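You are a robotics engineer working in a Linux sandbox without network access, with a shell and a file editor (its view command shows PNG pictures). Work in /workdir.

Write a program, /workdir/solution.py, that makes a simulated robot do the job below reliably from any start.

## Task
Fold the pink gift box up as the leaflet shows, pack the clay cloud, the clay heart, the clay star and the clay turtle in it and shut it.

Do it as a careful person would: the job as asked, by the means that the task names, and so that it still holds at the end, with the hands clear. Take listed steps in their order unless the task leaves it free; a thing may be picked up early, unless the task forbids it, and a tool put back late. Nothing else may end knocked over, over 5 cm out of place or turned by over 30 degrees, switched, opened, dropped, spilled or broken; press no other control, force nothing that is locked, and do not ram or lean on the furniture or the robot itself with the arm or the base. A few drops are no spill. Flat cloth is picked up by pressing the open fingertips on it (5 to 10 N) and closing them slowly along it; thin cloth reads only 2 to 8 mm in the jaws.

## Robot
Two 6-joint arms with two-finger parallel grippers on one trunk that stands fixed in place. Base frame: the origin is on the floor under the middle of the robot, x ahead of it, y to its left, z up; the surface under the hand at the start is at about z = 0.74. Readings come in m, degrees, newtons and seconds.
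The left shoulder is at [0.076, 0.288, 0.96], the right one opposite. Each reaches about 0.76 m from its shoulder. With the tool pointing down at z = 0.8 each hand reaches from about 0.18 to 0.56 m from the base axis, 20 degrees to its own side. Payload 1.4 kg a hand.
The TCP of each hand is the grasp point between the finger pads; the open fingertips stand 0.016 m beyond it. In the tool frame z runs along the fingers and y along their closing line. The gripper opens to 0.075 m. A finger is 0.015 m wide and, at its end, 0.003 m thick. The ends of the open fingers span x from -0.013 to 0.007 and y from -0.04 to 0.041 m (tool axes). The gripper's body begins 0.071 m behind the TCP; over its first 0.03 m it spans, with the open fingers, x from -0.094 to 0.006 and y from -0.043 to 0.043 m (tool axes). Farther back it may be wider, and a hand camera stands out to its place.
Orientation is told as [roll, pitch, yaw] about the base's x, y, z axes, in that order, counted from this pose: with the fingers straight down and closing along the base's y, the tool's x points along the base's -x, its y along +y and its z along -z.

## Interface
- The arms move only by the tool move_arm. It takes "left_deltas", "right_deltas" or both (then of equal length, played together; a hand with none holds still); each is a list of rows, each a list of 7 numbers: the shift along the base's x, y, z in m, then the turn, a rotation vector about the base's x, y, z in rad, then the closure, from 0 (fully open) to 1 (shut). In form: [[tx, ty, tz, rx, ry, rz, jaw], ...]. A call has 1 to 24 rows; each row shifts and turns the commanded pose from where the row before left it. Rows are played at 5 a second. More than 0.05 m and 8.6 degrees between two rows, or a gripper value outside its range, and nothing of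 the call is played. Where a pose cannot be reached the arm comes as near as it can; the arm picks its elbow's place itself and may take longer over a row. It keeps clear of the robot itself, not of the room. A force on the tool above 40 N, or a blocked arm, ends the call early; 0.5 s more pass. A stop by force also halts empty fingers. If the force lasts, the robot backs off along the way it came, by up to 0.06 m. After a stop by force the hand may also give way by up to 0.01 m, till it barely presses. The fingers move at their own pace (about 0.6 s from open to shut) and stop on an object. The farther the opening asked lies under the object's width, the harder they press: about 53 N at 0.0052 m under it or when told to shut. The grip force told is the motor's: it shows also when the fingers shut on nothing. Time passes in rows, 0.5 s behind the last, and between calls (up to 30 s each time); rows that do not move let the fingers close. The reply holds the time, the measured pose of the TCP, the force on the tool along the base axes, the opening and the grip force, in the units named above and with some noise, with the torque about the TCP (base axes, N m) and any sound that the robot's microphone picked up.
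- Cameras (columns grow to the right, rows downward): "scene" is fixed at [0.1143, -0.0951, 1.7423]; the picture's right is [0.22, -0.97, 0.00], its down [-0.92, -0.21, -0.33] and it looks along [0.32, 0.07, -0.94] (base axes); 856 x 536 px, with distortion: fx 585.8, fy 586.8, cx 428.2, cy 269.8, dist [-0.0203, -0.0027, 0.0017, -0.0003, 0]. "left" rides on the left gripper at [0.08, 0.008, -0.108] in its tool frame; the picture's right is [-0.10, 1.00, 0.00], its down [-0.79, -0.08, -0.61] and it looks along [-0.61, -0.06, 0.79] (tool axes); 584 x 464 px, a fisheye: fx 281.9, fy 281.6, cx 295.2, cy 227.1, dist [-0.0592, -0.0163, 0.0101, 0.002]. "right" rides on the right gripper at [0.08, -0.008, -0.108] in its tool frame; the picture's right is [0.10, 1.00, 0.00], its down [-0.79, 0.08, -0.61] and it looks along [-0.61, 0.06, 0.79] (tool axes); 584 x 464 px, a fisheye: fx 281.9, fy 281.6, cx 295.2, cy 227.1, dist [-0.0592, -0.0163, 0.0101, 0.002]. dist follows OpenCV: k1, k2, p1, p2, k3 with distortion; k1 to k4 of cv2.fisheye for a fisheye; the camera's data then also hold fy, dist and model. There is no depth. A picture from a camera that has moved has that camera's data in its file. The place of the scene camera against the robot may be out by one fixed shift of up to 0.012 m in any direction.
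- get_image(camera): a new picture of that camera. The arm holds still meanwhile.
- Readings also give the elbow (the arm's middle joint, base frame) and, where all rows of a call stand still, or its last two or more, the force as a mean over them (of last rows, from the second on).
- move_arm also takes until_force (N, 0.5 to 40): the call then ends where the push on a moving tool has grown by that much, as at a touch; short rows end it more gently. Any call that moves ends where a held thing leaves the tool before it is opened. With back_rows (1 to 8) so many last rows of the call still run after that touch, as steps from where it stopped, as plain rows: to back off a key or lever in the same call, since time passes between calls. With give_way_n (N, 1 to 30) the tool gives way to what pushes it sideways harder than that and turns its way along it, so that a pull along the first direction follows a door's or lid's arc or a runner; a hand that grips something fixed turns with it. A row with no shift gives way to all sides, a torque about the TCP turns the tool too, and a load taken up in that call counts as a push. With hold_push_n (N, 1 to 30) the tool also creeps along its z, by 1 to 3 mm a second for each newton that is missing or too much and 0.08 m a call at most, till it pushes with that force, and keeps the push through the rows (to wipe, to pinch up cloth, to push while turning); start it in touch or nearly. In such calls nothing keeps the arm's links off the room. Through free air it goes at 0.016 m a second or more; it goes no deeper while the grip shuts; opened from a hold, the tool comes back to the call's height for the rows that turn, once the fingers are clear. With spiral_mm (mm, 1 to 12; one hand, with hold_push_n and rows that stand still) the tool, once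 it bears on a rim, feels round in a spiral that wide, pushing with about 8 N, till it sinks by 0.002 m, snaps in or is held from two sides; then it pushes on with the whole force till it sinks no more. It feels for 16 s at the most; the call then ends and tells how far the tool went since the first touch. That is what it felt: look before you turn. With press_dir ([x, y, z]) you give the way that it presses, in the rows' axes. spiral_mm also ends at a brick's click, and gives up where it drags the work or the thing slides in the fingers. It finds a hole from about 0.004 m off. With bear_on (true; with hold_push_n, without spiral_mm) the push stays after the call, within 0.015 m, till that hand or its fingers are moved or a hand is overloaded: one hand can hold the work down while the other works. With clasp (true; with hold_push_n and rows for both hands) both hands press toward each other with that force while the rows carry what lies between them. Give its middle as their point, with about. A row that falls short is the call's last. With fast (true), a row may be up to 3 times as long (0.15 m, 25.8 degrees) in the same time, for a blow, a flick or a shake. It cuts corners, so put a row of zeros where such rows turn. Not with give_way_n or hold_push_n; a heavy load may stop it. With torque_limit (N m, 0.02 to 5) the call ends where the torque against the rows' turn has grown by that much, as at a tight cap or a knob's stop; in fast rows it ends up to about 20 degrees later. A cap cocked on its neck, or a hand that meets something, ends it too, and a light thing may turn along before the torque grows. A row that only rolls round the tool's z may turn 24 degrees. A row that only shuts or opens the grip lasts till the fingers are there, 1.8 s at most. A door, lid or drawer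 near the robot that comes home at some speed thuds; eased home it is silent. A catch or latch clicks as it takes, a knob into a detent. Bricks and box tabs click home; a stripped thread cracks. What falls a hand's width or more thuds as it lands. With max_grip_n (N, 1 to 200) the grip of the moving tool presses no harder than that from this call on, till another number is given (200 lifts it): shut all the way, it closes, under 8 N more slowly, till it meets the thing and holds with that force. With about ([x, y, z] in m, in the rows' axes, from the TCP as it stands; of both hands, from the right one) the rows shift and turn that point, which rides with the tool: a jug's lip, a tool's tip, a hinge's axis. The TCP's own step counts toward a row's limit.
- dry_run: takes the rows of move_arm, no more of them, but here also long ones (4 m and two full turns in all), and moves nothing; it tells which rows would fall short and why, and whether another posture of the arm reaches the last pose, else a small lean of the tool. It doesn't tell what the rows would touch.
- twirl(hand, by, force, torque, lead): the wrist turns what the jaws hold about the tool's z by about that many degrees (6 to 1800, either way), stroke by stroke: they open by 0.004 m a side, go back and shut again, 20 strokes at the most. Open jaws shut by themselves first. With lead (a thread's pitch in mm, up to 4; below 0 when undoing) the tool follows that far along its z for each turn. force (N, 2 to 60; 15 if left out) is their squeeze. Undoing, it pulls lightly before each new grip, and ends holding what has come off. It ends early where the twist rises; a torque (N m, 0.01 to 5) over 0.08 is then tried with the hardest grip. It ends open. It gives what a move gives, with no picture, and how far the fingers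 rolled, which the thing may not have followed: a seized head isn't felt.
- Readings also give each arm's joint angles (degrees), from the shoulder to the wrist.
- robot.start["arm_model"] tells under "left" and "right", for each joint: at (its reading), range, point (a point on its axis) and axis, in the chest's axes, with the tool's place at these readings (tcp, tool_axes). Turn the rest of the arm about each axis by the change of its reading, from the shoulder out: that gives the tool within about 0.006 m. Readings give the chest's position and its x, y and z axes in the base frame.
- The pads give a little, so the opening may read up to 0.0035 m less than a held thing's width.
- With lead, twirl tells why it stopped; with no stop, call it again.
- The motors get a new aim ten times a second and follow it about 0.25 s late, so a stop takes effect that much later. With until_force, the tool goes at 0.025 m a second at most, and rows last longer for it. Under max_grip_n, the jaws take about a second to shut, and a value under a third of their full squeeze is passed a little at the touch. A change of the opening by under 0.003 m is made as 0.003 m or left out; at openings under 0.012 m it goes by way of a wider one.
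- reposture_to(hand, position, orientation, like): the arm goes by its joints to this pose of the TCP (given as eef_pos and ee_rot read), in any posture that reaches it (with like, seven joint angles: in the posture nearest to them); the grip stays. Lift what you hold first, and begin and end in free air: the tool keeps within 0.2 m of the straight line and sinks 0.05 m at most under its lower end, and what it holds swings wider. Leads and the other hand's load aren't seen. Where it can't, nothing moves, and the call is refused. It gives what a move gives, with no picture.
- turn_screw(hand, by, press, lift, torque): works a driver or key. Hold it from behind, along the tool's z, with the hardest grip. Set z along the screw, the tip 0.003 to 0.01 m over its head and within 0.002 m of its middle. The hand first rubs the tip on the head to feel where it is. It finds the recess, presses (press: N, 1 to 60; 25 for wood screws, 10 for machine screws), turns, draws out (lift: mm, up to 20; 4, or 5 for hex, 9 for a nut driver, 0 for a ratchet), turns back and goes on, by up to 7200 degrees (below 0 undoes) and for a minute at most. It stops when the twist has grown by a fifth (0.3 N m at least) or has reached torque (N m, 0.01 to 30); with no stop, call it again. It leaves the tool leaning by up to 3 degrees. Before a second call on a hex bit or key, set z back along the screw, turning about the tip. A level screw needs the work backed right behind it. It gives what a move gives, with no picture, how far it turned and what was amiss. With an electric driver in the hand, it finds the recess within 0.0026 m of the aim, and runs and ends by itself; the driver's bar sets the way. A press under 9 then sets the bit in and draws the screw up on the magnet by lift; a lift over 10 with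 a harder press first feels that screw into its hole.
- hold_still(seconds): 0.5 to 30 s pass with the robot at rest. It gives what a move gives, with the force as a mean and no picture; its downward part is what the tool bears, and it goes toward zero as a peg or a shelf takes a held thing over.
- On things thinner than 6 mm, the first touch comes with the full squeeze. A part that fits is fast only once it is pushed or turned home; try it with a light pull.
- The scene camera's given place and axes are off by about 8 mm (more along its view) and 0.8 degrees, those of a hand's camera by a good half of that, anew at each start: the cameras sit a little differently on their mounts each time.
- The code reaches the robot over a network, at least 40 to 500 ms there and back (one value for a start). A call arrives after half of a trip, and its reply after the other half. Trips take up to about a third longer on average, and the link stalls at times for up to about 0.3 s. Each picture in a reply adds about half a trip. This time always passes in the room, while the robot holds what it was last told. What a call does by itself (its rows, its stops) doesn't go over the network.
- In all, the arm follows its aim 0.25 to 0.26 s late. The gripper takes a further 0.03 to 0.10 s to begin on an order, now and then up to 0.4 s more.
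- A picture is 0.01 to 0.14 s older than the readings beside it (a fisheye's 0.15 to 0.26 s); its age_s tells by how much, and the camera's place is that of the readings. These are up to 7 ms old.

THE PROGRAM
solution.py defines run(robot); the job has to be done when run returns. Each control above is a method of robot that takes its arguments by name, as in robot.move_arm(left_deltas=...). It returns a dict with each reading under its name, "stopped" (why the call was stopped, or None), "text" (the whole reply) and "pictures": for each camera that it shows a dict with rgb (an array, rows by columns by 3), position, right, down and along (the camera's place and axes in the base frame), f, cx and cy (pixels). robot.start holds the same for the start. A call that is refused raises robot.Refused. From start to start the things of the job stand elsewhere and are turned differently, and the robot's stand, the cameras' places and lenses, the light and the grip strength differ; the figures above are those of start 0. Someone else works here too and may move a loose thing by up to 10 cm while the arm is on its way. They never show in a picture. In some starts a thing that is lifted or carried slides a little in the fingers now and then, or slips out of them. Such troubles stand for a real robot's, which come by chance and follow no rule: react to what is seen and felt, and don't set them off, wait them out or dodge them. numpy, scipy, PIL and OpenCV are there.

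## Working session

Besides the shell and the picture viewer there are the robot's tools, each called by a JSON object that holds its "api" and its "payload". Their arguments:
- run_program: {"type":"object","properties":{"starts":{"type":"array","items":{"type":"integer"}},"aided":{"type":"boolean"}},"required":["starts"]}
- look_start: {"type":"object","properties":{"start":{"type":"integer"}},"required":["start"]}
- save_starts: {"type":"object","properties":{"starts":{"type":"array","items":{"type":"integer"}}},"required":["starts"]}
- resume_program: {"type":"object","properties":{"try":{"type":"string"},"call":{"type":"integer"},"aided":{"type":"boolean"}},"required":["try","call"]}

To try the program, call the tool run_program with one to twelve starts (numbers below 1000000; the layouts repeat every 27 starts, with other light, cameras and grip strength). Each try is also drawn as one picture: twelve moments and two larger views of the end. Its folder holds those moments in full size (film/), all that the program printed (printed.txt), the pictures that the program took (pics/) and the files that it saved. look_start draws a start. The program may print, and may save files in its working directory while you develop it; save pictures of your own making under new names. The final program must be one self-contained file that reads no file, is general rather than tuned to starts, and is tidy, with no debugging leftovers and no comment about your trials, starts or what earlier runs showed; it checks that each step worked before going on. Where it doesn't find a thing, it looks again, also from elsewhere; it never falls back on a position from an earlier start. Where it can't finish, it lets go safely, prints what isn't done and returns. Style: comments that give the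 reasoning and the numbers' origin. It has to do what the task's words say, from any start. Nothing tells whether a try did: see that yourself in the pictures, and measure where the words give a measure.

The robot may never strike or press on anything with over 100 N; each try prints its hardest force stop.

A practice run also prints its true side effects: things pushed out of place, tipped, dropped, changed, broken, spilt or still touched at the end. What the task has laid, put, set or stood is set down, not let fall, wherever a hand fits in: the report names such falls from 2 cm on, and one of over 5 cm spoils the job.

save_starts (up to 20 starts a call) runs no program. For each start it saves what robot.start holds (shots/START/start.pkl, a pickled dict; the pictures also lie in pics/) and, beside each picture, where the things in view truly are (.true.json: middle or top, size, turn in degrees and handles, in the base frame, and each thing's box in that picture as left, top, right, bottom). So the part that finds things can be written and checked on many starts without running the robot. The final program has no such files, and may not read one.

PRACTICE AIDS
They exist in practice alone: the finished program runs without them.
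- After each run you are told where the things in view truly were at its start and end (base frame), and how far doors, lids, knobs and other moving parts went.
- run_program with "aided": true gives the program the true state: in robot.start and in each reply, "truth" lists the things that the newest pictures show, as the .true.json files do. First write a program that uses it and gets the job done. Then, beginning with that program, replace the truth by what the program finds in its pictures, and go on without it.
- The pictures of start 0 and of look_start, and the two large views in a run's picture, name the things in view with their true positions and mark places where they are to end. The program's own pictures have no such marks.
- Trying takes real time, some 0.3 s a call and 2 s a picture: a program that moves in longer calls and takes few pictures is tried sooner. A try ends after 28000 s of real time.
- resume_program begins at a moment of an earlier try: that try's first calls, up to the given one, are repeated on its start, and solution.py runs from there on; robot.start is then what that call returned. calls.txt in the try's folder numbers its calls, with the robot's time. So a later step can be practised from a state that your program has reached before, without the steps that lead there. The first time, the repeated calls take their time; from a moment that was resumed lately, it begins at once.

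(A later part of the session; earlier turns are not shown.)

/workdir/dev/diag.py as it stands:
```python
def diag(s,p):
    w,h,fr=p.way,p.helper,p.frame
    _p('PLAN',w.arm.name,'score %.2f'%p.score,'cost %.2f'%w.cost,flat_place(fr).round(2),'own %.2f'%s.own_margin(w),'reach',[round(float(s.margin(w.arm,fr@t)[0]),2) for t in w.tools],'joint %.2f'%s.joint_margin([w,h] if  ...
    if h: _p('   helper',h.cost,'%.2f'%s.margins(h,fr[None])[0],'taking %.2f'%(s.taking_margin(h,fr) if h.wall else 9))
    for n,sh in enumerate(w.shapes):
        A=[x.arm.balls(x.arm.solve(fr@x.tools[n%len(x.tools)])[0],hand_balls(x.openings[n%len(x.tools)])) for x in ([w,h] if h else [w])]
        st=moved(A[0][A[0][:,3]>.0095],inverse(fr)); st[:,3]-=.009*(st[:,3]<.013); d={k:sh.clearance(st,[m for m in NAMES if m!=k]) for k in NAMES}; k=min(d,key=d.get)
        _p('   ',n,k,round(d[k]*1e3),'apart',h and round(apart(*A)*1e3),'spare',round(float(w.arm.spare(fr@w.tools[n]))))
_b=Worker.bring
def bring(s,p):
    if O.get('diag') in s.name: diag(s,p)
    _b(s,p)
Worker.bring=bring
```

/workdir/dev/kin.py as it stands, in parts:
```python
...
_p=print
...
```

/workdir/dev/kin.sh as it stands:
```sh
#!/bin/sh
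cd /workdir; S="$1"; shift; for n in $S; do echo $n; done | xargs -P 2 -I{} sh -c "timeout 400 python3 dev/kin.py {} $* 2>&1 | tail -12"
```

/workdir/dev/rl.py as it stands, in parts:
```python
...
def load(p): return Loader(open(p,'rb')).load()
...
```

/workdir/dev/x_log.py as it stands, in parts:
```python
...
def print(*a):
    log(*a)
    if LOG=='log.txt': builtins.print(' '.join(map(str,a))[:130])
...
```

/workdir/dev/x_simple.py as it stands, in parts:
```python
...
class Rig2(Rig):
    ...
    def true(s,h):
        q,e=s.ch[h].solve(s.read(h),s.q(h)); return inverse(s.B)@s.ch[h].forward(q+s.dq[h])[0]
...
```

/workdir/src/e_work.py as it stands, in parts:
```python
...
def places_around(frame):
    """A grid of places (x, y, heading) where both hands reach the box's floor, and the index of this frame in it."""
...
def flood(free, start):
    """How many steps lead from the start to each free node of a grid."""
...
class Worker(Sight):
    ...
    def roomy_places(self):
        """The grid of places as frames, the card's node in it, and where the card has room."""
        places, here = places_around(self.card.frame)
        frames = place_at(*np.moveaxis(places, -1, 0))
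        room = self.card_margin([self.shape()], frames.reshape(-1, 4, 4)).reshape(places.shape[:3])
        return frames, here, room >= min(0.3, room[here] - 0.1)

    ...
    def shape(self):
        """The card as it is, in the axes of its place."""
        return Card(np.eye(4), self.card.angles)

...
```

```bash
cd /workdir; sed -n 1,200p src/f_steps.py
```

```text
# ---------------------------------------------------------------------------
# The leaflet's steps
# ---------------------------------------------------------------------------
PROP = 58  # degrees by which the flat blank is tilted at first
PROPPED = 20  # a side that rests at this angle props the blank up far enough
SCOOPED = 15  # and at this one it lets a finger get under it
SQUEEZE = 10.5  # N against its cut edge meanwhile
BACK = kept(90 - 22)  # where the back wall rests; led by the lid's far end, it lags by 22 degrees
DWELL = 7  # s; a crease takes about this long to keep what it can of a fold


def ray(degrees):
    """In crease axes: the way that a panel points at this angle."""
    sin, cos = sincos(degrees)
    return np.array([cos, 0, sin])


class Stance:
    """Poses of a hand whose jaws open across a crease of the floor, in the card's axes."""

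    def __init__(self, name, facing, lean, along=0.0):
        self.name, self.axes = name, PANELS[name].axes
        self.facing, self.lean, self.along = facing, lean, along

    def aim(self, place, rise, finger=0.0, force=(0, 0, 0), opening=None):
        """Puts a fingertip at a place in the crease's axes; the hand rises from it at this angle.

        finger: -1 for the outer finger, 1 for the inner one, 0 for the middle between them.
        """
        sin, cos = sincos(self.lean)
        z = self.facing * LEFT * sin - ray(rise) * cos
        x = -self.facing * LEFT * cos - ray(rise) * sin
        y = np.cross(z, x)
        # A leaning finger touches with its corner on the camera's side.
        point = TIP + [0.006 * (self.lean > 0), finger * (opening or 0) / 2 * (y @ ray(rise + 90)), 0]
        tool = pose(np.column_stack([x, y, z]), place + self.along * LEFT) @ shift(-point)
        return Aim(tool, force, point, opening).within(self.axes)

    def at_edge(self, angle, force=(0, 0, 0), off=(0, 0, 0)):
        """The outer finger against a side's cut edge, with the blank tilted about the opposite side's crease."""
        place = 0.2045 * ray(angle) - 0.153 * AHEAD - CARD / 2 * ray(angle + 90)
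        return self.aim(place + off, 80 + 0.3 * angle, -1, force, 0.025)

    def lifting(self, angle, squeeze):
        """Friction on the edge holds half of the squeeze; the far crease yields to 1.5 N there."""
        return self.at_edge(angle, np.interp(angle, [0, 13], [-3, 1.5]) * ray(angle + 90) - squeeze * ray(angle))


def propped(shape, name, angle):
    """The blank tilted up about a side's crease, while that side stays on the table."""
    return shape.bent({name: angle}).at(hinge(PANELS[name].crease, PANELS[name].axis, -angle))


# Rolling the front over, step by step: the front's angle, that of rim and inner wall together, how far out on the
# inner wall the inner fingertip is (mm), how the hand rises from it, and the opening (mm; 0 puts the outer finger
# against the front). The front comes up till it meets the ears. Rim and inner wall have equally strong creases 7 mm
# apart; the rim's is to yield first, so the finger keeps near it and then slides down the inner wall, pulling at it.
CURL = [(32, 0, 20, 58, 22), (50, 0, 20, 63, 34), (65, 0, 22, 68, 40), (78, 4, 26, 70, 40), (88, 12, 30, 70, 44),
        (89, 32, 30, 68, 58), (89, 52, 28, 66, 68), (89, 70, 22, 64, 68), (88, 86, 19, 62, 64), (87, 102, 21, 62, 52),
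        (87, 118, 25, 64, 0), (87, 134, 30, 70, 0)]


def curl_steps(front, turned):
    """A wall that was rolled over before has sprung back to a hook, which the open jaws take from above."""
    if turned < 60:
        return CURL
    # The front stays upright only if the tabs stand on the floor.
    if front > 78:
        return CURL[-1:]
    out = np.interp(turned, [70, 105], [28, 45])
    return [(front, turned, out, 62, 70), ((front + 90) / 2, turned + 10, 0.8 * out, 62, 66),
            *(step for step in CURL if step[1] > min(turned + 10, 100))]


def curl(stance, front, turned, out, rise, opening):
    place = (0.051 * ray(front) + 0.007 * ray(front + min(0.85 * turned, 90)) + out / 1000 * ray(front + turned)
             - CARD / 2 * ray(front + turned + 90) + 0.003 * max(0, 1 - turned / 90) * AHEAD)
    touching = (CARD / 2 - place @ ray(front - 90)) / sincos(rise + 90 - front)[0]
    return stance.aim(place, rise, 1, opening=opening / 1000 or touching)


def lid_at(shape, swing):
    """As the lid is pushed, the back wall goes first, till it meets the ears."""
    lid = max(shape.angles["lid"], swing - 88)
    return shape.bent({"back": swing - lid, "lid": lid})


# The lid is shut with the jaws as a fork over the bend between lid and flap. One fingertip bears on the lid, and the
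# other finger's pad lies flat on the flap, which is thus bent by just 180 degrees less the hand's slant to the lid.
SLANT = 68
INSIDE = 169  # at this swing the flap is 14 mm inside the box, and the finger on it is just over the rim
ALONE = 116  # from this swing of back and lid together, the table's friction can hold the box


def fork(stance, shape, swing, opening, out=0.042, slant=SLANT):
    """The fingertip on the lid is so far from the bend. Early on, the finger's pad carries the lid's end."""
    rise = max(swing, ALONE) - slant
    lid = inverse(stance.axes) @ lid_at(shape, swing).axes("lid")
    out -= max(0, rise - swing) / 4000  # while the flap points at the hand's body
    place = apply(lid, np.array([0.1535, 0, -CARD / 2])) - out * ray(max(swing, rise))
    # Either crease takes 0.26 N m at most, 0.12 m from the fork. A push along the lid turns that force downward.
    force = np.interp(swing - shape.angles["back"] - shape.angles["lid"], [0, 55, 68], [0, 1.5, 2.2])
    push = np.interp(swing, [ALONE, 140, 180], [4, 1.8, 0]) * (opening < OPEN)
    return stance.aim(place, rise, -1, force * lid[:3, 2] - push * lid[:3, 0], opening)


class Folder(Worker):
    def plan_first_side(self, name, held, slides=()):
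        shape, ways = self.shape(), []
        # The crease lags 9 degrees behind the finger, and the blank's weight takes 6 of those that it keeps.
        keeps = shape.angles[held] if shape.angles[held] >= PROPPED else kept(PROP - 9)
        first = 2 * (shape.angles[held] >= PROPPED)  # a side that has kept a fold props the blank without a lift
        high, low = propped(shape, held, PROP), propped(shape, held, min(keeps - 6, 17))
        shapes = [shape, high, low, low, shape.bent({name: 55, held: keeps})]
        for arm, facing, lean, slant, twist in itertools.product(self.arms, (1, -1), (0, 15), (14, 26, 38), (0, 12, 24)):
            stance, grip = Stance(name, facing, lean), pinch(name, 0, 0.026, -facing * slant, -facing)
            loads = [stance.lifting(angle, SQUEEZE) for angle in (0, PROP)]
            taking = low.bent({name: max(twist, shape.angles[name])}).frames[name] @ grip
            taking = shift(apply(low.frames[name] @ grip, TIP) - apply(taking, TIP)) @ taking
            tools = [loads[0].tool, loads[1].tool, backed(taking, HOVER), taking, shapes[-1].frames[name] @ grip]
            ways.append(Way(arm, tools[first:], shapes[first:], [0.025, 0.025, 0.06, 0.06, 0.003][first:], NAMES,
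                            twist / 200, name=name, held=held, stance=stance, loads=loads[first:] + [Aim(taking)]))
        spot = PANELS[held].crease[:2] + 0.014 * PANELS[held].outward[:2]
        return self.choose(ways, self.presses([spot], [propped(shape, held, 0), high, low][first:], 14), slides)

    def first_side(self):
        """Nothing stands up yet to be gripped, and no finger gets under the flat card.

        So one hand holds a side down, and the other lifts the whole blank by the opposite cut edge, till that side's
        crease keeps it propped up. Then it pinches the raised side in the air.
        """
        pairs = [pair for pair in (SIDES, SIDES[::-1]) if self.card.angles[pair[0]] < self.card.angles[pair[1]] + 6]
        try:
            _, way, helper, *_ = self.best_of(lambda pair: self.plan_first_side(*pair), pairs)
        except Trouble:
            slides = self.any_slides()
            return self.bring(self.best_of(lambda pair: self.plan_first_side(*pair, slides), pairs))
        arm, low, flat = way.arm, way.shapes[-2], self.card.angles[way.held] < PROPPED
        self.park(*self.arms)
        if flat:
            self.hover(arm, way.stance.at_edge(0, off=(0.02, 0, 0.025)).tool, 0.025)
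        self.press(helper)
        # If the finger slips, the edge has mostly kept a little height, and the next lift gets under it.
        if flat and not any(self.prop_up(way, helper.arm) for _ in range(3)):
            raise Trouble("the blank slips off the finger")
        self.believe(self.card.bent({way.held: way.shapes[-1].angles[way.held]}))
        self.travel(arm, self.card.frame @ way.tools[-3], OPEN, card=low.at(self.card.frame @ low.frame))
        self.move({arm: self.on_card(way.tools[-2])})
        self.clamp(arm)
        self.lift_off(helper.arm)
        self.move({arm: self.on_card(Aim(way.tools[-1], -2 * UP))})
        self.fold_side(arm, way.name, 55)

    def prop_up(self, way, helper):
        """One lift by the cut edge; tells whether the finger has kept it to the top."""
        def edge(*where, **more):
            return self.on_card(way.stance.at_edge(*where, **more))

        arm, hold, rest = way.arm, helper.aim, way.shapes[2].angles[way.held]
        lifts = [self.on_card(way.stance.lifting(angle, SQUEEZE)) for angle in np.linspace(0, PROP, 9)]
        self.move({arm: edge(0, off=(0.016, 0, 0.015))})
        # The fingertip has to meet the edge at its very foot, so it stays pressed on the table till it is there.
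        self.move({arm: [edge(0, (0, 0, -down), (0.008, 0, 0)) for down in (0, 6)]}, step=0.005)
        self.move({arm: edge(0, (-SQUEEZE, 0, -6)), helper: hold.pushing(hold.force - 0.3 * lifts[0].force * [1, 1, 0])},
                  step=0.004, rest=1)
        for part, angle in ((lifts[:4], 3 / 8 * PROP), (lifts[4:], PROP)):
            self.move({arm: part}, step=0.006)
            if norm(apply(arm.tool, arm.point) - apply(arm.aim.tool, arm.point)) > 0.03:
                self.move({arm: [edge(angle, off=(0, 0, 0.015)), edge(angle, off=(0.03, 0, 0.015))], helper: hold})
                return False
        self.wait(DWELL)
        self.move({arm: [edge(PROP - 14, -4 * ray(PROP - 14)), edge(rest + 8), edge(rest + 8, off=(0.02, 0, 0.012))],
                   helper: hold})
        return True

    def fold_side(self, arm, name, now):
        """Folds a pinched side far over, so that it rests upright; the table bears the floor."""
        self.believe(self.card.bent({name: now}))
        grip = inverse(self.card.frames[name]) @ arm.aim.tool
        self.holder = Way(arm, np.eye(4), [self.shape()], wall=name, grip=grip)
        self.park(self.other(arm))
        top, deepest, rest = 141, 152, 90
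        shapes = [self.shape().bent({name: angle}) for angle in (now, rest, 115, top)]
        # The hand's body can go no lower than to the top angle, but a side that leans out lifts its ears into the rim's
        # way. So the jaws open a little, and the upper fingertip presses the side on, till its edge is on the lower one.
        axes = PANELS[name].axes
        out = apply(inverse(axes) @ grip, TIP + np.outer([-0.009, 0.006], AHEAD))[:, 0].min()
        opening = CARD + (0.051 - out) * sincos(deepest - top)[0]
        lower = out * (ray(deepest) - ray(top)) + (opening - CARD) / 2 * ray(top + 90)
        tools = [shape.frames[name] @ grip for shape in shapes]
        pressing = Aim(shift(axes[:3, :3] @ lower) @ tools[-1], axes[:3, :3] @ (24 * ray(deepest + 104)), opening=opening)
        # Where there is no room for the whole push, a part of it will do.
        ways = [Way(arm, tools, shapes, 0.003, NAMES, cost, wall=name, grip=grip, loads=loads, give=0.17)
                for loads, cost in (([pressing], 0), ([], 0.7))]
        self.bring(self.choose(ways, slides=self.slides(ways[:1])))

        def aims(first, last, down):
            return [Aim(self.card.bent({name: angle}).frames[name] @ grip, -down * UP, opening=0)
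```

```bash
cd /workdir; cat dev/kin.py; (dev/kin.sh "0 1 2 6 7 8 10 12" > /tmp/kinA.txt 2>&1 &)
```

```text
"""planner-only run: every move succeeds. kin.py LAYOUT... [stop=word] [v=1]"""
import os; os.environ['OMP_NUM_THREADS']='1'
exec(open('/workdir/dev/rl.py').read()); import json,traceback
exec(open('/workdir/dev/x_truth.py').read().split('\n')[5])
O=dict(a.split('=') for a in sys.argv[1:] if '=' in a); NS=[int(a) for a in sys.argv[1:] if '=' not in a]
def play(s,rows,options):
    s.rows+=len(next(iter(rows.values())))+4
    for a in rows:
        a.joints=a.goal.copy(); a.reading=a.chain.forward(a.joints)[0]
        a.opening=.041 if a.wanted_opening==.034 else a.wanted_opening or (.035 if 0<len(s.taken)<4 else .0087 if 'front' in [f.name for f in traceback.extract_stack()] else .0023)
    if 'lock' in [f.name for f in traceback.extract_stack()]: s.heard+='click'
Rig.play=play
def wait(s,t): s.rows+=t*5
Rig.wait=wait
def look(s,arm,strict=True,**k): s.rows+=8; return list(s.figures)
Sight.look=look; Worker.robot_allows=lambda *a: True
def survey(s):
    T={t['name']:t for f in glob.glob(f'/workdir/shots/{N%27}/pics/*.true.json') for t in json.load(open(f))['things']}; b=T['pink gift box']
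    rng=np.random.default_rng(N); j=(N>=27)*1.
    s.state[PLACE]=np.array([*b['centre'][:2],np.radians((b['yaw']+270)%360-180)])+j*rng.normal(size=3)*[.01,.01,.03]; s.card=s.card_of(s.state)
    for a in s.arms: a.offsets=j*rng.normal(size=6)*np.radians([1.5,.8,.8,3,2,3])
    for k in FIGURES:
        t=T['clay '+k]; g=np.stack(np.meshgrid(np.linspace(-1,1,21),np.linspace(-1,1,21),0),-1).reshape(-1,3); g=g[norm(g)<=1]*[.026 if k=='cloud' else .019,.017,0]
        s.figures[k]=Figure(np.array([*t['centre'][:2],.75]),g@about(UP,t['yaw']).T,.002)
    a,b=np.array(LEAF[N%27]).reshape(2,2); d=unit(b-a); A=np.array([[d[1],-d[0]],d]); s.leaflet=A,np.array([A@a-.025,A@b+[.15,.015]])
    s.bounds(np.array([[*a,0],[*b,0]]))
    if 'left' in O: s.left_end=float(O['left']); s.aside=min(.38,s.left_end+.09)
    if 'figs' in O:
        for k,p in zip(FIGURES,np.array(O['figs'].split(','),float).reshape(-1,2)): s.figures[k].place[:2]=p
        s.left_lying=set(FIGURES)
Job.survey=survey
_choose=Worker.choose
def choose(s,*a,**k):
    p=_choose(s,*a,**k); s.last=p; return p
Worker.choose=choose
_drag=Packer.drag
def drag(s,n):
    a,t,p=s.plan_drag(n); pl=s.figures[n].place; OUT.append('<%s r%.2f l%.0f ro%.0f b%.0f>'%(n[0],norm((pl-a.chain.foot)[:2]),np.degrees(np.arccos(-t[2,2])),np.degrees(np.arcsin(t[2,1])),-1e3*(apply(t,TIP+[.006,0,0])-pl)@unit(p))); _drag(s,n)
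Packer.drag=drag
_next=Job.next_step
def next_step(s):
    st=_next(s)
    if st and 'first' in st[0] and O.get('shove') and not hasattr(s,'shoved'):
        s.shoved=1; rng=np.random.default_rng(N+5)
        for _ in range(200):
            a=rng.uniform(0,6.3); d=[*rng.uniform(.05,.1)*np.array([np.cos(a),np.sin(a)]),rng.uniform(-.35,.35)]; x=s.state.copy(); x[PLACE]+=d
            if s.card_margin([s.shape()],s.card_of(x).frame[None])[0]>-.5: s.state=x; s.card=s.card_of(x); OUT.append('shove%s'%np.round(d,2)); break
    if O.get('f') and st and 'first' in st[0]: OUT.append(str([(k[0],*f.place[:2].round(2).tolist()) for k,f in s.figures.items()]))
    if s.name: OUT.append(s.name+(':%.2f'%s.last.score if s.last else '')+('@%.2f,%.2f,%.0f'%tuple(flat_place(s.card.frame)) if O.get('v') and s.last else ''))
    s.last=None; s.name=st and ''.join(w[:2] for w in st[0].split() if w not in('the',))
    return None if st and O.get('stop','#') in st[0] else st
Job.next_step=next_step
def print_(*a): OUT.append('[%s]'%' '.join(map(str,a)).split(': ')[-1])
_wd=Job.withdraw
def withdraw(s):
    if O.get('why'):
        tb=sys.exc_info()[2]; fr=[f for f,_ in traceback.walk_tb(tb)]; _p(sys.exc_info()[1],[(f.f_code.co_name,f.f_lineno) for f in fr[1:]]); globals()['FR']={f.f_code.co_name:f.f_locals for f in fr}; exec(open(O['why']).read(),globals()); sys.exit()
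    _wd(s)
Job.withdraw=withdraw
Job.look_round=lambda s: s.park(*s.arms)
_p=print
if 'diag' in O: exec(open('/workdir/dev/diag.py').read())
for N in NS:
    OUT=[]; t=time.time(); print=print_
    S=Job(types.SimpleNamespace(start=start('x_start%d'%N),Refused=KeyError)); S.rows=0; S.name=None
    if 'job' in O: r,n=O['job'].split(':'); R=S.robot; S=job(r,int(n)); S.robot=R; S.rows=0; S.name=None; S.fickle=0; OUT.append(''); exec(O.get('do','pass'))
    try: left=S.work()
    except Exception: left=traceback.format_exc()[-600:]
    print=_p; print(N,'LEFT '+left if left else 'ok','%.0fs robot %.0fs'%(time.time()-t,S.rows/5),' '.join(OUT[1:]),flush=True)
```

```bash
cd /workdir; sed -n 200,537p src/f_steps.py
```

```text
            return [Aim(self.card.bent({name: angle}).frames[name] @ grip, -down * UP, opening=0)
                    for angle in np.linspace(first, last, 9)[1:]]

        self.move({arm: aims(now, top, 3)})
        self.loosely(arm, self.on_card(pressing), step=0.003, rest=2)
        self.wait(DWELL)
        back = aims(top, rest, 1)
        self.loosely(arm, back[0], step=0.004, rest=2)
        self.move({arm: back[1:] + aims(rest, rest, 0)[:1]}, step=0.016)
        self.check_grip(arm)
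        # On the way its ears have borne on the flat front and back, and stand a little outward now.
        ears = {ear: -10 for ear in FOLDS if PANELS[ear].parent == name and self.card.angles[ear] < 30}
        self.believe(self.card.bent({name: rest} | ears), 0.008)

    def pinch_ways(self, name, grips, paths, costs=None, twisted=False):
        """Each grip on a panel with each path of shapes. If twisted, the hand comes turned as for the second shape."""
        ways = []
        for shapes, cost in zip(paths, costs or [0] * len(paths)):
            frames = np.array([shape.frames[name] for shape in shapes])
            result = {fold: angle for fold, angle in shapes[-1].angles.items() if angle != self.card.angles[fold]}
            for grip in grips:
                tools = frames @ grip
                if twisted:
                    tools[0] = shift(apply(tools[0], TIP) - apply(tools[1], TIP)) @ tools[1]
                tools = [backed(tools[0], HOVER), *tools, backed(tools[-1], HOVER)]
                openings = [AROUND] * 2 + [0.003] * (len(shapes) - 1) + [0.03]
                ways += [Way(arm, tools, [shapes[0], *shapes, shapes[-1]], openings, [name], cost, name=name, grip=grip,
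                             twisted=twisted, lifted=None, result=result) for arm in self.arms]
        return ways

    def follow(self, way, shapes, **options):
        """Leads the pinched panel through these shapes; the holding hand keeps the floor on the table."""
        fine = [a.toward(b, share) for a, b in zip(shapes, shapes[1:]) for share in (0.25, 0.5, 0.75, 1)]
        self.move({way.arm: [self.on_card(shape.frames[way.name] @ way.grip) for shape in fine]} | self.holding(fine),
                  **options)
        self.check_grip(way.arm)

    def holding(self, shapes):
        """The path of the holding hand, if there is one."""
        holder = self.holder
        return {holder.arm: [self.on_card(Aim(shape.frames[holder.wall] @ holder.actual,
                                              -3 * UP * (shape.frame[2, 2] > 0.999))) for shape in shapes]} if holder else {}

    def pinch_first(self, way):
        """Takes a panel between the fingers; gives the shapes that it is to go through from there."""
        arm, holder, shape = way.arm, self.holder, self.shape()
        if holder:
            self.move({holder.arm: holder.arm.aim.pushing(-3 * UP)})
        self.hover(arm, way.tools[0], OPEN if way.lifted else AROUND)
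        if holder:
            # The look may have shifted the card as believed; the holding hand is not to drag it after.
            holder.actual = inverse(self.card.frames[holder.wall]) @ holder.arm.aim.tool
        if way.lifted:
            # A panel that lies on the table is got at by tilting the card with the holding hand.
            self.move(self.holding([shape.toward(way.lifted, share) for share in (0.25, 0.5, 0.75, 1)]))
        self.move({arm: [self.on_card(tool) for tool in way.tools[:2]]})
        self.settle(arm, 0.003)
        self.clamp(arm, self.on_card(way.tools[1 + way.twisted]))
        return way.shapes[1 + way.twisted:-1]

    def plan_crease(self, ways, walls, slides=None):
        shapes = ways[0].lifted and [ways[0].lifted, *ways[0].shapes[1:]]
        return self.choose(ways, self.wall_grips(walls, shapes), slides or self.any_slides())

    def crease(self, plan, strained=()):
        """Pinches a panel, leads it through its path, dwells at the last but one shape and lets it go at the last."""
        way = plan.way
        self.bring(plan)
        shapes = self.pinch_first(way)
        self.follow(way, shapes[:-1], step=0.016)
        if norm(apply(way.arm.tool, TIP) - apply(way.arm.aim.tool, TIP)) > 0.03:
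            raise Trouble(f"the {way.name} does not come along")
        self.wait(DWELL)
        self.follow(way, shapes[-2:], step=0.022)
        self.open_and_leave(way.arm)
        self.believe(self.card.bent(way.result), 0.005, strained)
        self.look(way.arm)

    def scoop(self, name):
        """This side has kept enough of a fold for a finger to get under it, just above the table."""
        shape, axes, ways = self.shape(), PANELS[name].axes, []
        edge = 0.051 * ray(shape.angles[name])
        for pitch in (35, 45, 55):
            depth = np.clip((edge[2] - 0.005) / sincos(pitch)[0], 0.014, 0.025)
            tips = edge - depth * ray(pitch) + (AROUND / 2 - 0.002) * ray(pitch + 90)
            grips = [pinch(name, 0, 0.051 - depth, slant, np.sign(slant)) for slant in (-38, -28, -18, 18, 28, 38)]
            path = [shape, shape.bent({name: pitch}), shape.bent({name: 55})]
            for way in self.pinch_ways(name, grips, [path], [10 * (0.025 - depth)], twisted=True):
                under = shift(apply(axes, tips) - apply(way.tools[1], TIP)) @ way.tools[1]
                way.tools = np.array([shift(0.025 * axes[:3, 0]) @ backed(under, 0.035), under, *way.tools[2:]])
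                ways.append(way)
        plan = self.plan_crease(ways, [side for side in SIDES if self.card.angles[side] > 45])
        way = plan.way
        self.bring(plan)
        if not plan.helper:
            self.park(self.other(way.arm))
        self.follow(way, self.pinch_first(way))
        self.move({way.arm: way.arm.aim.pushing(-3 * UP)})
        self.let_go()
        self.fold_side(way.arm, name, 55)

    def side(self, name):
        if self.card.angles[name] > 35:
            way = max(self.wall_grips([name]), key=lambda way: self.margins(way, self.card.frame[None])[0])
            self.take(way)
            self.fold_side(way.arm, name, self.card.angles[name])
        else:
            self.scoop(name)

    def ears(self, names):
        """Step 3: folds whichever of these ears is the easiest to get at."""
        shape, slides = self.shape(), self.any_slides()

        def plan(name):
            # The back wall jams on ears that stand out; the front is rolled over them with more force.
            now, top = shape.angles[name], 152 if "back" in name else 142
            outer = np.sign(PANELS[name].axis[1] * -PANELS[name].crease[1])  # which way the ear's top edge lies
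            grips = [pinch(name, 0, 0.04, outer * slant, outer * flip)
                     for slant, flip in ((90, 1), (102, 1), (114, 1), (78, 1), (66, 1), (62, -1), (50, -1))]
            twists = (0, 15, 28)
            paths = [[shape.bent({name: angle}) for angle in (now, now + twist, 90, top, kept(top))] for twist in twists]
            ways = self.pinch_ways(name, grips, paths, [twist / 200 for twist in twists], twisted=True)
            return self.plan_crease(ways, [side for side in SIDES if side != PANELS[name].parent], slides)

        self.crease(self.best_of(plan, names))

    def raise_front(self):
        """Step 4. The hand on a side lifts the blank's front end, so that the other can pinch the front by a corner."""
        shape = self.shape()
        shapes = [shape.bent({"front": angle}).at(hinge(np.array([0.33, 0, 0]), LEFT, pitch))
                  for angle, pitch in ((shape.angles["front"], 9), (30, 5), (55, 0), (78, 0), (kept(72), 0))]
        grips = [pinch("front", 0.054 * s, 0.032, slant * s, flip)
                 for s in (1, -1) for slant in (30, 38, 46, 54) for flip in (1, -1)]
        ways = self.pinch_ways("front", grips, [shapes])
        for way in ways:
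            # The held side and the arm yield, so that the corner hangs some 0.035 m low; that takes 5 degrees more.
            way.touches, way.lifted = ["front", "rim", "inner"], shape.at(hinge(np.array([0.33, 0, 0]), LEFT, 9 + 5))
        self.crease(self.plan_crease(ways, SIDES))

    def front(self):
        """Step 5: rim and inner wall roll over the ears, and the tabs click."""
        shape, ways = self.shape(), []
        up = shape.bent({"front": 85})
        over = shape.bent({"front": 88, "rim": 90, "inner": 90})
        turned = shape.angles["rim"] + shape.angles["inner"]
        steps = curl_steps(shape.angles["front"], turned)
        for arm, facing, lean, along in itertools.product(self.arms, (1, -1), (0, 14, 26), (-0.02, 0, 0.02)):
            stance = Stance("front", facing, lean, along)
            aims = [curl(stance, *steps[0]).within(shift(-0.04 * AHEAD if turned < 60 else 0.04 * UP)),
                    *(curl(stance, *CURL[n]) for n in (4, 8, -1)),
                    stance.aim(0.004 * UP, 90, opening=0.009)]
            ways.append(Way(arm, [aim.tool for aim in aims], [shape, up, up, over, over],
                            [aim.opening for aim in aims], NAMES, abs(along) + lean / 400, stance=stance))
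        plan = self.choose(ways, self.presses(list(itertools.product((0.02, 0.04), (-0.025, 0.025))), [shape], 20), self.any_slides())
        way, helper, arm, stance = plan.way, plan.helper, plan.way.arm, plan.way.stance
        self.bring(plan)
        self.let_go()
        self.park(arm)
        self.press(helper)
        self.hover(arm, way.tools[0], way.openings[0])
        force = np.zeros(3)
        self.believe(self.card.bent({"front": kept(85)}))
        for step in steps:
            force = self.steer(arm, self.on_card(curl(stance, *step)), force)
        self.lock(arm, stance)

    def lock(self, arm, stance):
        """Squeezes the rolled wall together and presses its tabs into their slots."""
        def wall(inward, height, down=0, opening=0):
            return self.on_card(stance.aim(np.array([-inward, 0, height]), 90, 0, -down * UP, opening))

        # The tabs have to ride over the floor, and friction locks them unless the finger is at the inner wall's foot.
        self.loosely(arm, [self.on_card(stance.aim(np.array([-0.026, 0, 0.005]), 90, 1, -down * UP, 0.029))
                           for down in (9, 0)], step=0.005)
        arm.wanted_opening = 0
        self.loosely(arm, arm.aim, rest=5, max_grip_n=40)
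        self.loosely(arm, wall(0.0035, 0.005), step=0.005, rest=2)
        # Front, ear and inner wall read 8.5 mm together.
        if not 0.007 < arm.opening < 0.012 or apply(arm.tool, TIP)[2] > TABLE + 0.02:
            raise Trouble("the inner wall is not down")
        # The soft arm has gone to where the wall really is.
        felt = (arm.tool - arm.aim.tool)[:3, 3] @ self.card.frame[:3, 0]
        self.believe(self.card.at(self.card.frame @ shift(felt * AHEAD)))
        # Sliding down with a light grip, the pads draw the tabs into the slots; without that the wall springs back.
        loose = arm.opening + 0.003
        for _ in range(3):
            self.loosely(arm, wall(0.0035, 0.005, 0, loose), rest=2)
            self.loosely(arm, wall(0.0035, 0.017, 0, loose), rest=1)
            self.loosely(arm, wall(0.0035, 0.017), rest=6, max_grip_n=13)
            self.loosely(arm, [wall(0.0035, 0.003, down) for down in (24, 24, 5)], step=0.005)
            if self.locked:
                break
        self.loosely(arm, wall(0.0035, 0.004, 0, 0.02), rest=3)
        self.believe(self.card.bent(dict.fromkeys(TRAY, 90)), doubt=4)
        # The rim still slopes up to its inner crease; that ridge is pressed level.
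        for inward in (0.0055, 0.008, 0.003):
            self.move({arm: wall(inward, 0.068, opening=arm.wanted_opening)})
            self.jaws(arm, 0)
            self.settle(arm)
            self.move({arm: [wall(inward, 0.052, down) for down in (0, 8, 15, 22)]}, step=0.005, rest=2)
            self.lift_off(arm)
            if self.locked:
                break
        else:
            raise Trouble("the tabs have not clicked")
        # The hand on the floor is close to the back ears, and the next step depends on these.
        helper = self.other(arm)
        self.lift_off(helper)
        self.believe(self.card.bent(dict.fromkeys(BACK_EARS, 86)), 0.003, BACK_EARS, 10)
        self.park(arm)
        self.travel(helper, backed(helper.aim.tool, 0.06), OPEN)
        self.look(helper)

    def back(self):
        """Step 6. The hand on the front wall tilts the tray, so that the other can pinch the lid's far end."""
        shape = self.shape()
        flat = shape.angles["back"] + shape.angles["lid"] < 15
        start = shape.at(hinge(np.array([-0.083, 0, 0]), -LEFT, 15)) if flat else shape
        shapes = [start] + [shape.bent({"back": angle}) for angle in (26, 60, 90, BACK)]
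        grips = [pinch("flap", along, 0.012, slant, flip) for along in (-0.03, 0.03)
                 for slant in (-75, -55, -35, -15, 15, 35, 55, 75) for flip in (1, -1)]
        ways = self.pinch_ways("flap", grips, [shapes])
        for way in ways:
            way.touches, way.lifted = ["flap", "lid"], start if flat else None
        self.crease(self.plan_crease(ways, ["front"]))

    def wing(self, name):
        """Step 7. A wing that rests short of square lands on a side's top edge, so it is folded far over."""
        shape, now, top = self.shape(), self.card.angles[name], 158
        end = PANELS[name].axis[0]  # along the crease, which way the lid's end lies
        # Only at the wing's outer corner is there room for a finger inside so deep a fold.
        grips = [pinch(name, -end * 0.04, out, -end * slant, -end)
                 for out, slant in ((0.034, 70), (0.033, 62), (0.031, 52), (0.029, 42))]
        paths, costs = [], []
        # The pinch also leads the springy lid, so that the wrist can reach the whole way; led far down, it stays down.
        for first, last in itertools.product((-12, 0, 18, 36), repeat=2):
            steps = [(now, 0), (now + 8, 0), (now + 20, first), (85, (first + last) / 2), (top, last), (kept(top), 0)]
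            # Deep in the fold the hand's body brushes the flat flap, which gives way.
            paths.append([shape.bent({"flap": shape.angles["flap"] - 25 * (angle == top), name: angle,
                                      "back": shape.angles["back"] + more}) for angle, more in steps])
            costs.append(sum(max(more / 800, -more / 120) for more in (first, last)))
        ways = self.pinch_ways(name, grips, paths, costs, twisted=True)
        for way in ways:
            way.touches = [name, "lid", "flap"]
        self.crease(self.plan_crease(ways, ["front"]), ["back", "lid"])

    def flap(self):
        """Step 7. The flap is left well short of square, as only its spring against the inner wall holds the lid."""
        shape, now, back, top = self.shape(), self.card.angles["flap"], self.card.angles["back"], 127
        grips = [pinch("flap", along, 0.025, slant, flip) for along in (-0.02, 0, 0.02)
                 for slant in (-38, -28, -15, 0, 15, 28, 38) for flip in (1, -1)]
        paths, costs = [], []
        for first, last in itertools.product((back, back + 18, back + 36), (BACK - 7, BACK - 14)):
            steps = [(now, back), (now + 8, back), (now + 20, first), (70, (first + last) / 2), (top, last),
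                     (kept(top), min(back, BACK))]
            # Deep in the fold the hand's body may brush the wings, which give way.
            paths.append([shape.bent({"flap": angle, "back": swing} | {wing: 80 for wing in WINGS if angle == top})
                          for angle, swing in steps])
            costs.append((first - back) / 800 + (BACK - 7 - last) / 60)
        ways = self.pinch_ways("flap", grips, paths, costs, twisted=True)
        self.crease(self.plan_crease(ways, ["front"]), ["back", "lid", *WINGS])

    def shut(self):
        """Step 8. One hand holds the front wall till the lid is well past upright; the other does the rest alone."""
        shape = self.shape()
        first = min(shape.angles["back"] + shape.angles["lid"], INSIDE - 9)
        closing, wedged = max(first, ALONE), 0.041
        swings = [first - 8, first, *np.maximum(first, [70, 95, ALONE, 140]), INSIDE, 180]
        shapes = [lid_at(shape, max(swing, first)) for swing in swings]
        ways = []
        for arm, facing, lean, along in itertools.product(self.arms, (1, -1), (0, 12, 24, 36), (-0.02, 0.02)):
            stance = Stance("back", facing, lean, along)
            aims = [fork(stance, shape, swing, wedged if swing > closing else OPEN) for swing in swings[:-1]]
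            aims.append(fork(stance, shape, 180, OPEN, slant=94))
            ways.append(Way(arm, [aim.tool for aim in aims], shapes, [aim.opening for aim in aims], NAMES,
                            lean / 300, stance=stance))
        plan = self.choose(ways, self.wall_grips(["front"], shapes[:5]) if first < ALONE else (), self.any_slides())
        arm, stance = plan.way.arm, plan.way.stance

        def lead(swing, opening, out=0.042, more=0.0):
            """Pushes the lid to this swing, with some more force; gives how far the fingertip lags."""
            aim, onward = self.on_card(fork(stance, shape, swing, opening, out)), lid_at(self.card, swing).axes("lid")[:3, 2]
            self.loosely(arm, Aim(aim.tool, aim.force + more * onward, aim.point), step=0.008)
            return (apply(aim.tool, aim.point) - apply(arm.tool, aim.point)) @ onward

        self.bring(plan)
        if plan.helper:
            self.move({self.holder.arm: self.holder.arm.aim.pushing(-3 * UP)})
        else:
            self.let_go()
            self.park(self.other(arm))
        self.hover(arm, backed(plan.way.tools[0], 0.02), OPEN)
        self.move({arm: [self.on_card(fork(stance, shape, swing, OPEN)) for swing in np.linspace(first - 8, closing, 12)]},
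                  max_grip_n=12)
        # On a lid that lags, the fork would bend the flap so far that it could never hold the lid.
        if lead(closing, OPEN) > 0.009:
            raise Trouble("the lid does not come along")
        self.loosely(arm, self.on_card(fork(stance, shape, closing, wedged)), step=0.004)
        arm.wanted_opening = 0.034
        self.loosely(arm, arm.aim, rest=4)
        self.believe(lid_at(shape, closing).at(self.card.frame))
        self.let_go()
        self.park(self.other(arm))
        more = 0
        for swing in [*np.linspace(closing, INSIDE, 7), INSIDE]:
            # With the pad flat on the flap, the opening tells how deep the bend is in the fork.
            opening = arm.opening
            if opening < arm.wanted_opening + 0.001:
                raise Trouble("the lid's end is not in the fork")
            out = (opening - 0.75 * CARD) / sincos(SLANT)[0]
            # The squeeze also turns the lid back, and the arm yields to that by some 4 mm for each N.
            more = np.clip(more + lead(swing, opening, out, more) / 0.005, 0, 5)
        # The jaws open ahead of the hand's turn, which lifts the one finger over the rim; else they would cant.
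        self.loosely(arm, [self.on_card(fork(stance, shape, INSIDE + lower, min(OPEN, opening + wider), out, slant))
                           for lower, wider, slant in ((1, 0.004, SLANT), (2, 0.011, 74), (4, 0.02, 84), (7, 0.03, 90))],
                     step=0.004)
        down = self.on_card(fork(stance, shape, 180, OPEN, out, 94))
        self.loosely(arm, [down, down.pushing(-7 * UP)], step=0.006, rest=2)
        self.wait(DWELL)
        self.lift_off(arm)
        self.check_lid()

    def press_lid(self):
        """A lid that stands ajar with its flap inside is pressed home."""
        shape = self.shape()
        way = self.choose(self.presses([(-0.045, -0.02), (-0.045, 0.02)], [lid_at(shape, 180)], 14, 0.054),
                          slides=()).way
        way.tools = shift(0.03 * UP) @ way.tools
        self.park(self.other(way.arm))
        self.press(way)
        self.wait(DWELL)
        self.lift_off(way.arm)
        self.check_lid()

    def check_lid(self):
        """From straight above, an open tray looks much like a shut box; so it is looked at from all round."""
        self.believe(self.card.bent({"back": 88, "lid": 90, "flap": 88}), 0.005, ["back", "lid"], 30)
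        self.look_round()
```

```bash
sleep 420; cat /tmp/kinA.txt
```

```text
1 ok 77s robot 1103s puheas putuas putuas pustas pustas rafisi:0.91 rarisi:0.86 fo4ea:0.58 fo3ea:0.39 fo2ea:0.52 fo1ea:0.40 rafr:0.47 rofrov:0.76 raba:0.75 belewi:0.63 beriwi:0.43 befl:0.70 pacl:0.90 patu pahe past shli:-0.46
0 ok 87s robot 1111s puclas puheas <t r0.61 l40 ro-0 b22> putuas putuas pustas pustas rafisi:0.92 ralesi:0.72 fo4ea:0.67 fo3ea:0.64 fo2ea:0.19 fo1ea:0.27 rafr:0.43 rofrov:0.78 raba:0.72 belewi:0.61 beriwi:0.38 befl:0.87 past:0.89 pahe pacl patu shli:-0.46
6 ok 73s robot 1130s puheas puclas <s r0.54 l24 ro-0 b22> pustas pustas putuas putuas rafisi:0.94 ralesi:0.85 fo4ea:0.67 fo3ea:0.65 fo2ea:0.02 fo1ea:0.41 rafr:0.43 rofrov:0.53 raba:0.70 belewi:0.36 beriwi:0.45 befl:0.80 pacl:0.86 pahe past patu shli:-0.28
2 ok 96s robot 1111s puheas puclas <s r0.69 l56 ro-39 b22> pustas pustas putuas putuas rafisi:0.91 rarisi:0.89 fo4ea:0.56 fo3ea:0.38 fo2ea:0.47 fo1ea:0.46 rafr:0.49 rofrov:0.80 raba:0.77 belewi:0.62 beriwi:0.40 befl:0.87 patu:0.91 pahe past pacl shli:-0.33
7 ok 92s robot 1084s puheas puclas pustas pustas putuas putuas rafisi:0.91 rarisi:0.90 fo4ea:0.58 fo3ea:0.19 fo2ea:0.48 fo1ea:0.46 rafr:0.50 rofrov:0.80 raba:0.78 belewi:0.63 beriwi:0.40 befl:0.86 patu:0.90 pacl pahe past shli:-0.35
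8 ok 87s robot 1125s puclas <t r0.72 l64 ro-44 b22> <t r0.63 l52 ro-0 b22> <t r0.60 l36 ro-0 b22> putuas putuas <s r0.55 l28 ro-0 b22> pustas pustas rafisi:1.00 rarisi:0.83 fo4ea:0.57 fo3ea:0.38 fo2ea:0.48 fo1ea:0.46 rafr:0.50 rofrov:0.80 raba:0.79 belewi:0.62 beriwi:0.41 befl:0.85 pahe:0.87 pacl patu past shli:-0.32
12 ok 74s robot 1088s puclas puheas pustas pustas putuas putuas rafisi:1.00 ralesi:0.81 fo4ea:0.67 fo3ea:0.62 fo2ea:0.28 fo1ea:0.29 rafr:0.49 rofrov:0.80 raba:0.74 belewi:0.63 beriwi:0.45 befl:0.73 patu:0.88 pacl past pahe shli:-0.47
10 ok 84s robot 1076s puclas pustas pustas <t r0.59 l36 ro-0 b22> putuas putuas rafisi:0.94 ralesi:0.85 fo4ea:0.67 fo3ea:0.64 fo2ea:0.33 fo1ea:0.39 rafr:0.43 rofrov:0.80 raba:0.82 belewi:0.62 beriwi:0.40 befl:0.83 pahe:0.85 pacl patu past shli:-0.31
```

```bash
cd /workdir; dev/kin.sh "3 30 57 84" v=1 f=1 stop=ears; ls shots/3/pics; python3 -c "
import json,glob
for f in glob.glob('/workdir/shots/3/pics/*scene*.true.json'):
    for t in json.load(open(f))['things']: print(t['name'],t.get('centre'),t.get('yaw'),t.get('size'))
"
```

```text
3 ok 15s robot 307s <t r0.29 l40 ro29 b22> putuas pustas <h r0.53 l52 ro-0 b8> puheas [('c', 0.64, 0.16), ('h', 0.34, 0.15), ('s', 0.24, -0.34), ('t', 0.26, 0.16)] puheas [('c', 0.64, 0.16), ('h', 0.34, 0.15), ('s', 0.24, -0.34), ('t', 0.26, 0.16)] rafisi:0.70@0.42,-0.04,0 rafisi:0.93@0.42,-0.06,10 ralesi:0.33@0.38,0.00,-10
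30 LEFT raising the right side 18s robot 403s <t r0.29 l44 ro17 b22> putuas pustas <h r0.53 l52 ro-0 b8> puheas [('c', 0.64, 0.16), ('h', 0.34, 0.16), ('s', 0.24, -0.31), ('t', 0.26, 0.16)] puheas [('c', 0.64, 0.16), ('h', 0.34, 0.16), ('s', 0.24, -0.31), ('t', 0.26, 0.16)] rafisi:0.70@0.45,-0.03,-152 rafisi:1.00@0.45,-0.03,-152 [no way to reach it] rarisi:0.97@0.45,-0.03,-152 [no way to reach it] rarisi [no way to reach it] rarisi [no way to reach it] rarisi [no way to reach it] rarisi [no way to reach it] rarisi [no way to reach it] rarisi
57 LEFT raising the right side 13s robot 397s <t r0.29 l44 ro17 b22> putuas pustas <h r0.53 l52 ro-0 b8> puheas [('c', 0.64, 0.16), ('h', 0.24, 0.11), ('s', 0.26, -0.34), ('t', 0.29, 0.16)] puheas [('c', 0.64, 0.16), ('h', 0.24, 0.11), ('s', 0.26, -0.34), ('t', 0.29, 0.16)] rafisi:-0.23@0.44,-0.01,-147 rafisi:1.00@0.44,-0.01,-147 [no way to reach it] rarisi:0.94@0.46,-0.01,-147 [no way to reach it] rarisi [no way to reach it] rarisi [no way to reach it] rarisi [no way to reach it] rarisi [no way to reach it] rarisi [no way to reach it] rarisi
84 LEFT raising the right side 14s robot 402s <t r0.29 l44 ro17 b22> putuas pustas <h r0.53 l52 ro-0 b8> puheas [('c', 0.64, 0.16), ('h', 0.34, 0.16), ('s', 0.44, -0.39), ('t', 0.26, 0.16)] puheas [('c', 0.64, 0.16), ('h', 0.34, 0.16), ('s', 0.44, -0.39), ('t', 0.26, 0.16)] rafisi:-0.22@0.46,-0.04,-154 rafisi:1.00@0.46,-0.04,-154 [no way to reach it] rarisi:1.00@0.46,-0.04,-154 [no way to reach it] rarisi [no way to reach it] rarisi [no way to reach it] rarisi [no way to reach it] rarisi [no way to reach it] rarisi [no way to reach it] rarisi
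000_left.json
000_left.png
000_left.true.json
000_right.json
000_right.png
000_right.true.json
000_scene.json
000_scene.png
000_scene.true.json
pink gift box [0.416, -0.057, 0.741] 170.0 [0.153, 0.163, 0.003]
clay cloud [0.644, 0.155, 0.749] 78.0 [0.053, 0.031, 0.018]
pink gift box inside None 170.0 [0.126, 0.126]
clay heart [0.587, -0.27, 0.749] -73.0 [0.038, 0.038, 0.018]
clay star [0.262, -0.202, 0.749] -92.0 [0.039, 0.038, 0.018]
clay turtle [0.22, -0.063, 0.749] 86.0 [0.032, 0.038, 0.018]
pink gift box lid [0.381, -0.264, 0.741] None None
pink gift box lid flap [0.364, -0.359, 0.741] None None
pink gift box right front ear [0.334, 0.066, 0.741] None None
pink gift box right lid wing [0.29, -0.251, 0.741] None None
pink gift box right side [0.316, -0.04, 0.741] None None
pink gift box left lid wing [0.47, -0.283, 0.741] None None
pink gift box back wall [0.398, -0.163, 0.741] None None
pink gift box front wall [0.435, 0.048, 0.741] None None
pink gift box wall top [0.44, 0.077, 0.741] None None
pink gift box right back ear [0.298, -0.145, 0.741] None None
```

View /workdir/shots/3/pics/000_scene.png

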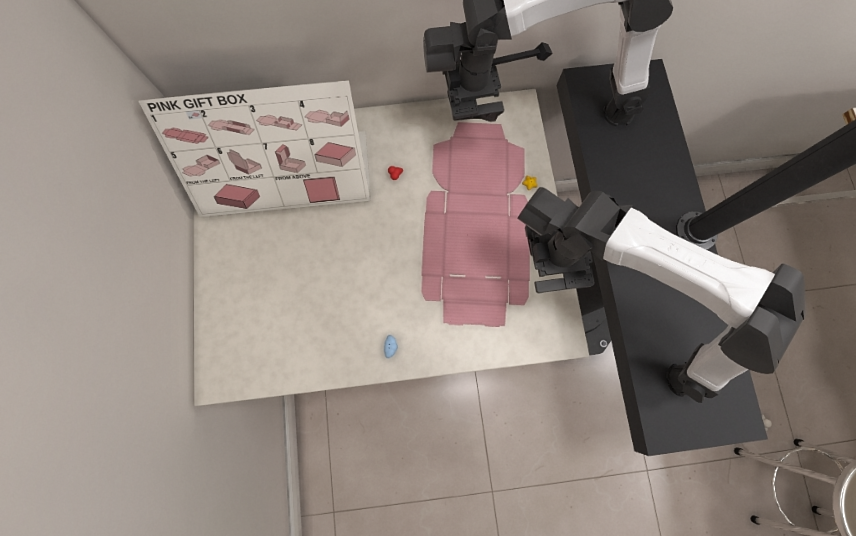

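```bash
cd /workdir; python3 - <<'E'
import json,glob
for n in range(27):
    T={t['name']:t for f in glob.glob(f'/workdir/shots/{n}/pics/*.true.json') for t in json.load(open(f))['things']}
    b=T['pink gift box']; print(n,b['centre'][:2],(b['yaw']+270)%360-180,[T['clay '+k]['centre'][:2] for k in('cloud','heart','star','turtle')])
E
cat > /tmp/why3.py <<'E'
s=FR['work']['self']
fr,here,roomy=s.roomy_places(); st=flood(roomy,here); pl,_=places_around(s.card.frame)
_p([ (int(pl[0,0,k,2]),int((st[:,:,k]<1e9).sum()),int(roomy[:,:,k].sum())) for k in range(st.shape[2])])
_p(s.leaflet, s.room, s.left_end, s.right_end, s.aside)
E
python3 dev/kin.py 30 stop=ears why=/tmp/why3.py; sed -n 1,60p src/b_card.py | head -5; grep -n "def from_room" -A16 src/*.py
```

```text
0 [0.353, -0.079] 3.0 [[0.467, 0.232], [0.505, 0.09], [0.49, -0.348], [0.666, -0.236]]
1 [0.334, -0.034] -16.0 [[0.365, 0.286], [0.432, 0.156], [0.586, -0.293], [0.5, -0.25]]
2 [0.339, -0.055] -11.0 [[0.514, 0.209], [0.359, 0.214], [0.741, -0.218], [0.514, -0.263]]
3 [0.416, -0.057] -100.0 [[0.644, 0.155], [0.587, -0.27], [0.262, -0.202], [0.22, -0.063]]
4 [0.302, 0.079] -12.0 [[0.352, 0.308], [0.331, 0.42], [0.572, -0.137], [0.294, -0.099]]
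5 [0.371, 0.045] -13.0 [[0.484, 0.327], [0.391, 0.229], [0.471, -0.209], [0.549, -0.179]]
6 [0.41, -0.146] -11.0 [[0.503, 0.07], [0.493, 0.162], [0.595, -0.347], [0.474, -0.352]]
7 [0.335, -0.003] -37.0 [[0.517, 0.167], [0.41, 0.205], [0.319, -0.287], [0.531, -0.312]]
8 [0.397, 0.055] -26.0 [[0.445, 0.261], [0.334, 0.28], [0.606, -0.211], [0.757, -0.126]]
9 [0.364, -0.062] -3.0 [[0.415, 0.217], [0.53, 0.111], [0.685, -0.208], [0.528, -0.243]]
10 [0.394, -0.111] -5.0 [[0.327, 0.147], [0.469, 0.308], [0.545, -0.301], [0.653, -0.307]]
11 [0.322, -0.081] 8.0 [[0.437, 0.138], [0.405, 0.301], [0.625, -0.194], [0.697, -0.259]]
12 [0.406, -0.143] 5.0 [[0.368, 0.254], [0.412, 0.124], [0.576, -0.316], [0.459, -0.327]]
13 [0.378, -0.087] -15.0 [[0.455, 0.301], [0.412, 0.19], [0.486, -0.284], [0.418, -0.284]]
14 [0.396, -0.045] -31.0 [[0.522, 0.106], [0.409, 0.23], [0.632, -0.314], [0.765, -0.162]]
15 [0.391, -0.077] 10.0 [[0.441, 0.287], [0.538, 0.203], [0.724, -0.168], [0.531, -0.236]]
16 [0.425, -0.007] -3.0 [[0.34, 0.222], [0.467, 0.324], [0.381, -0.269], [0.458, -0.196]]
17 [0.313, -0.11] -16.0 [[0.481, 0.097], [0.399, 0.048], [0.595, -0.299], [0.248, -0.301]]
18 [0.363, -0.071] 1.0 [[0.473, 0.233], [0.348, 0.13], [0.62, -0.231], [0.556, -0.3]]
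19 [0.35, 0.018] -3.0 [[0.424, 0.207], [0.338, 0.32], [0.479, -0.173], [0.369, -0.171]]
20 [0.406, -0.016] -18.0 [[0.451, 0.248], [0.33, 0.183], [0.488, -0.203], [0.764, -0.178]]
21 [0.367, -0.116] 8.0 [[0.311, 0.134], [0.462, 0.165], [0.402, -0.269], [0.553, -0.316]]
22 [0.452, -0.051] -27.0 [[0.514, 0.162], [0.502, 0.307], [0.645, -0.326], [0.478, -0.332]]
23 [0.342, -0.066] -10.0 [[0.328, 0.141], [0.494, 0.191], [0.444, -0.276], [0.697, -0.238]]
24 [0.448, -0.052] -38.0 [[0.507, 0.192], [0.35, 0.168], [0.32, -0.261], [0.631, -0.358]]
25 [0.336, -0.076] 8.0 [[0.329, 0.125], [0.497, 0.18], [0.621, -0.261], [0.431, -0.302]]
26 [0.341, -0.169] 5.0 [[0.344, 0.032], [0.407, 0.123], [0.391, -0.394], [0.704, -0.396]]
no way to reach it [('<lambda>', 305), ('side', 307), ('scoop', 299), ('fold_side', 197), ('choose', 34), ('choose', 259)]
[(-301, 35, 47), (-291, 40, 43), (-281, 50, 50), (-271, 49, 56), (-261, 31, 36), (-251, 20, 24), (-241, 15, 19), (-231, 14, 19), (-221, 14, 18), (-211, 1, 5), (-201, 1, 2), (-191, 8, 8), (-181, 22, 22), (-171, 34, 34), (-161, 30, 30), (-151, 27, 30), (-141, 24, 32), (-131, 26, 35), (-121, 30, 37), (-111, 35, 41), (-101, 47, 53), (-91, 44, 45), (-81, 18, 18), (-71, 16, 16), (-61, 17, 17), (-51, 21, 21), (-41, 15, 15), (-31, 4, 4), (-21, 9, 9), (-11, 31, 31), (-1, 59, 59)]
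(array([[ 0., -1.],
       [ 1.,  0.]]), array([[0.18, 0.62],
       [0.36, 1.06]])) [-0.45, 0.45] 0.155 -0.40858398289636283 0.245


# ---------------------------------------------------------------------------
# The card. Its own axes: origin on the table under the middle of the box's
# floor, x toward the lid, y to the left, z up. The cut is given in mm, as
src/d_sight.py:477:    def from_room(self, points):
src/d_sight.py-478-        """How far these points are from the wall and from the leaflet, which is 0.29 m high at most and leans back."""
src/d_sight.py-479-        back = 0.2 * (points[..., 2] - TABLE)
src/d_sight.py-480-        if self.leaflet is None:
src/d_sight.py-481-            beside = 0.52 + back - points[..., 0]  # till it is found, keep to the near half of the table
src/d_sight.py-482-        else:
src/d_sight.py-483-            axes, (low, high) = self.leaflet
src/d_sight.py-484-            local = points[..., :2] @ axes.T - back[..., None] * [1, 0]
src/d_sight.py-485-            beside = norm(np.maximum(np.maximum(low - local, local - high), 0))
src/d_sight.py-486-        return np.min([np.maximum(beside, points[..., 2] - TABLE - 0.29),
src/d_sight.py-487-                       points[..., 1] - self.room[0], self.room[1] - points[..., 1]], 0)
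```

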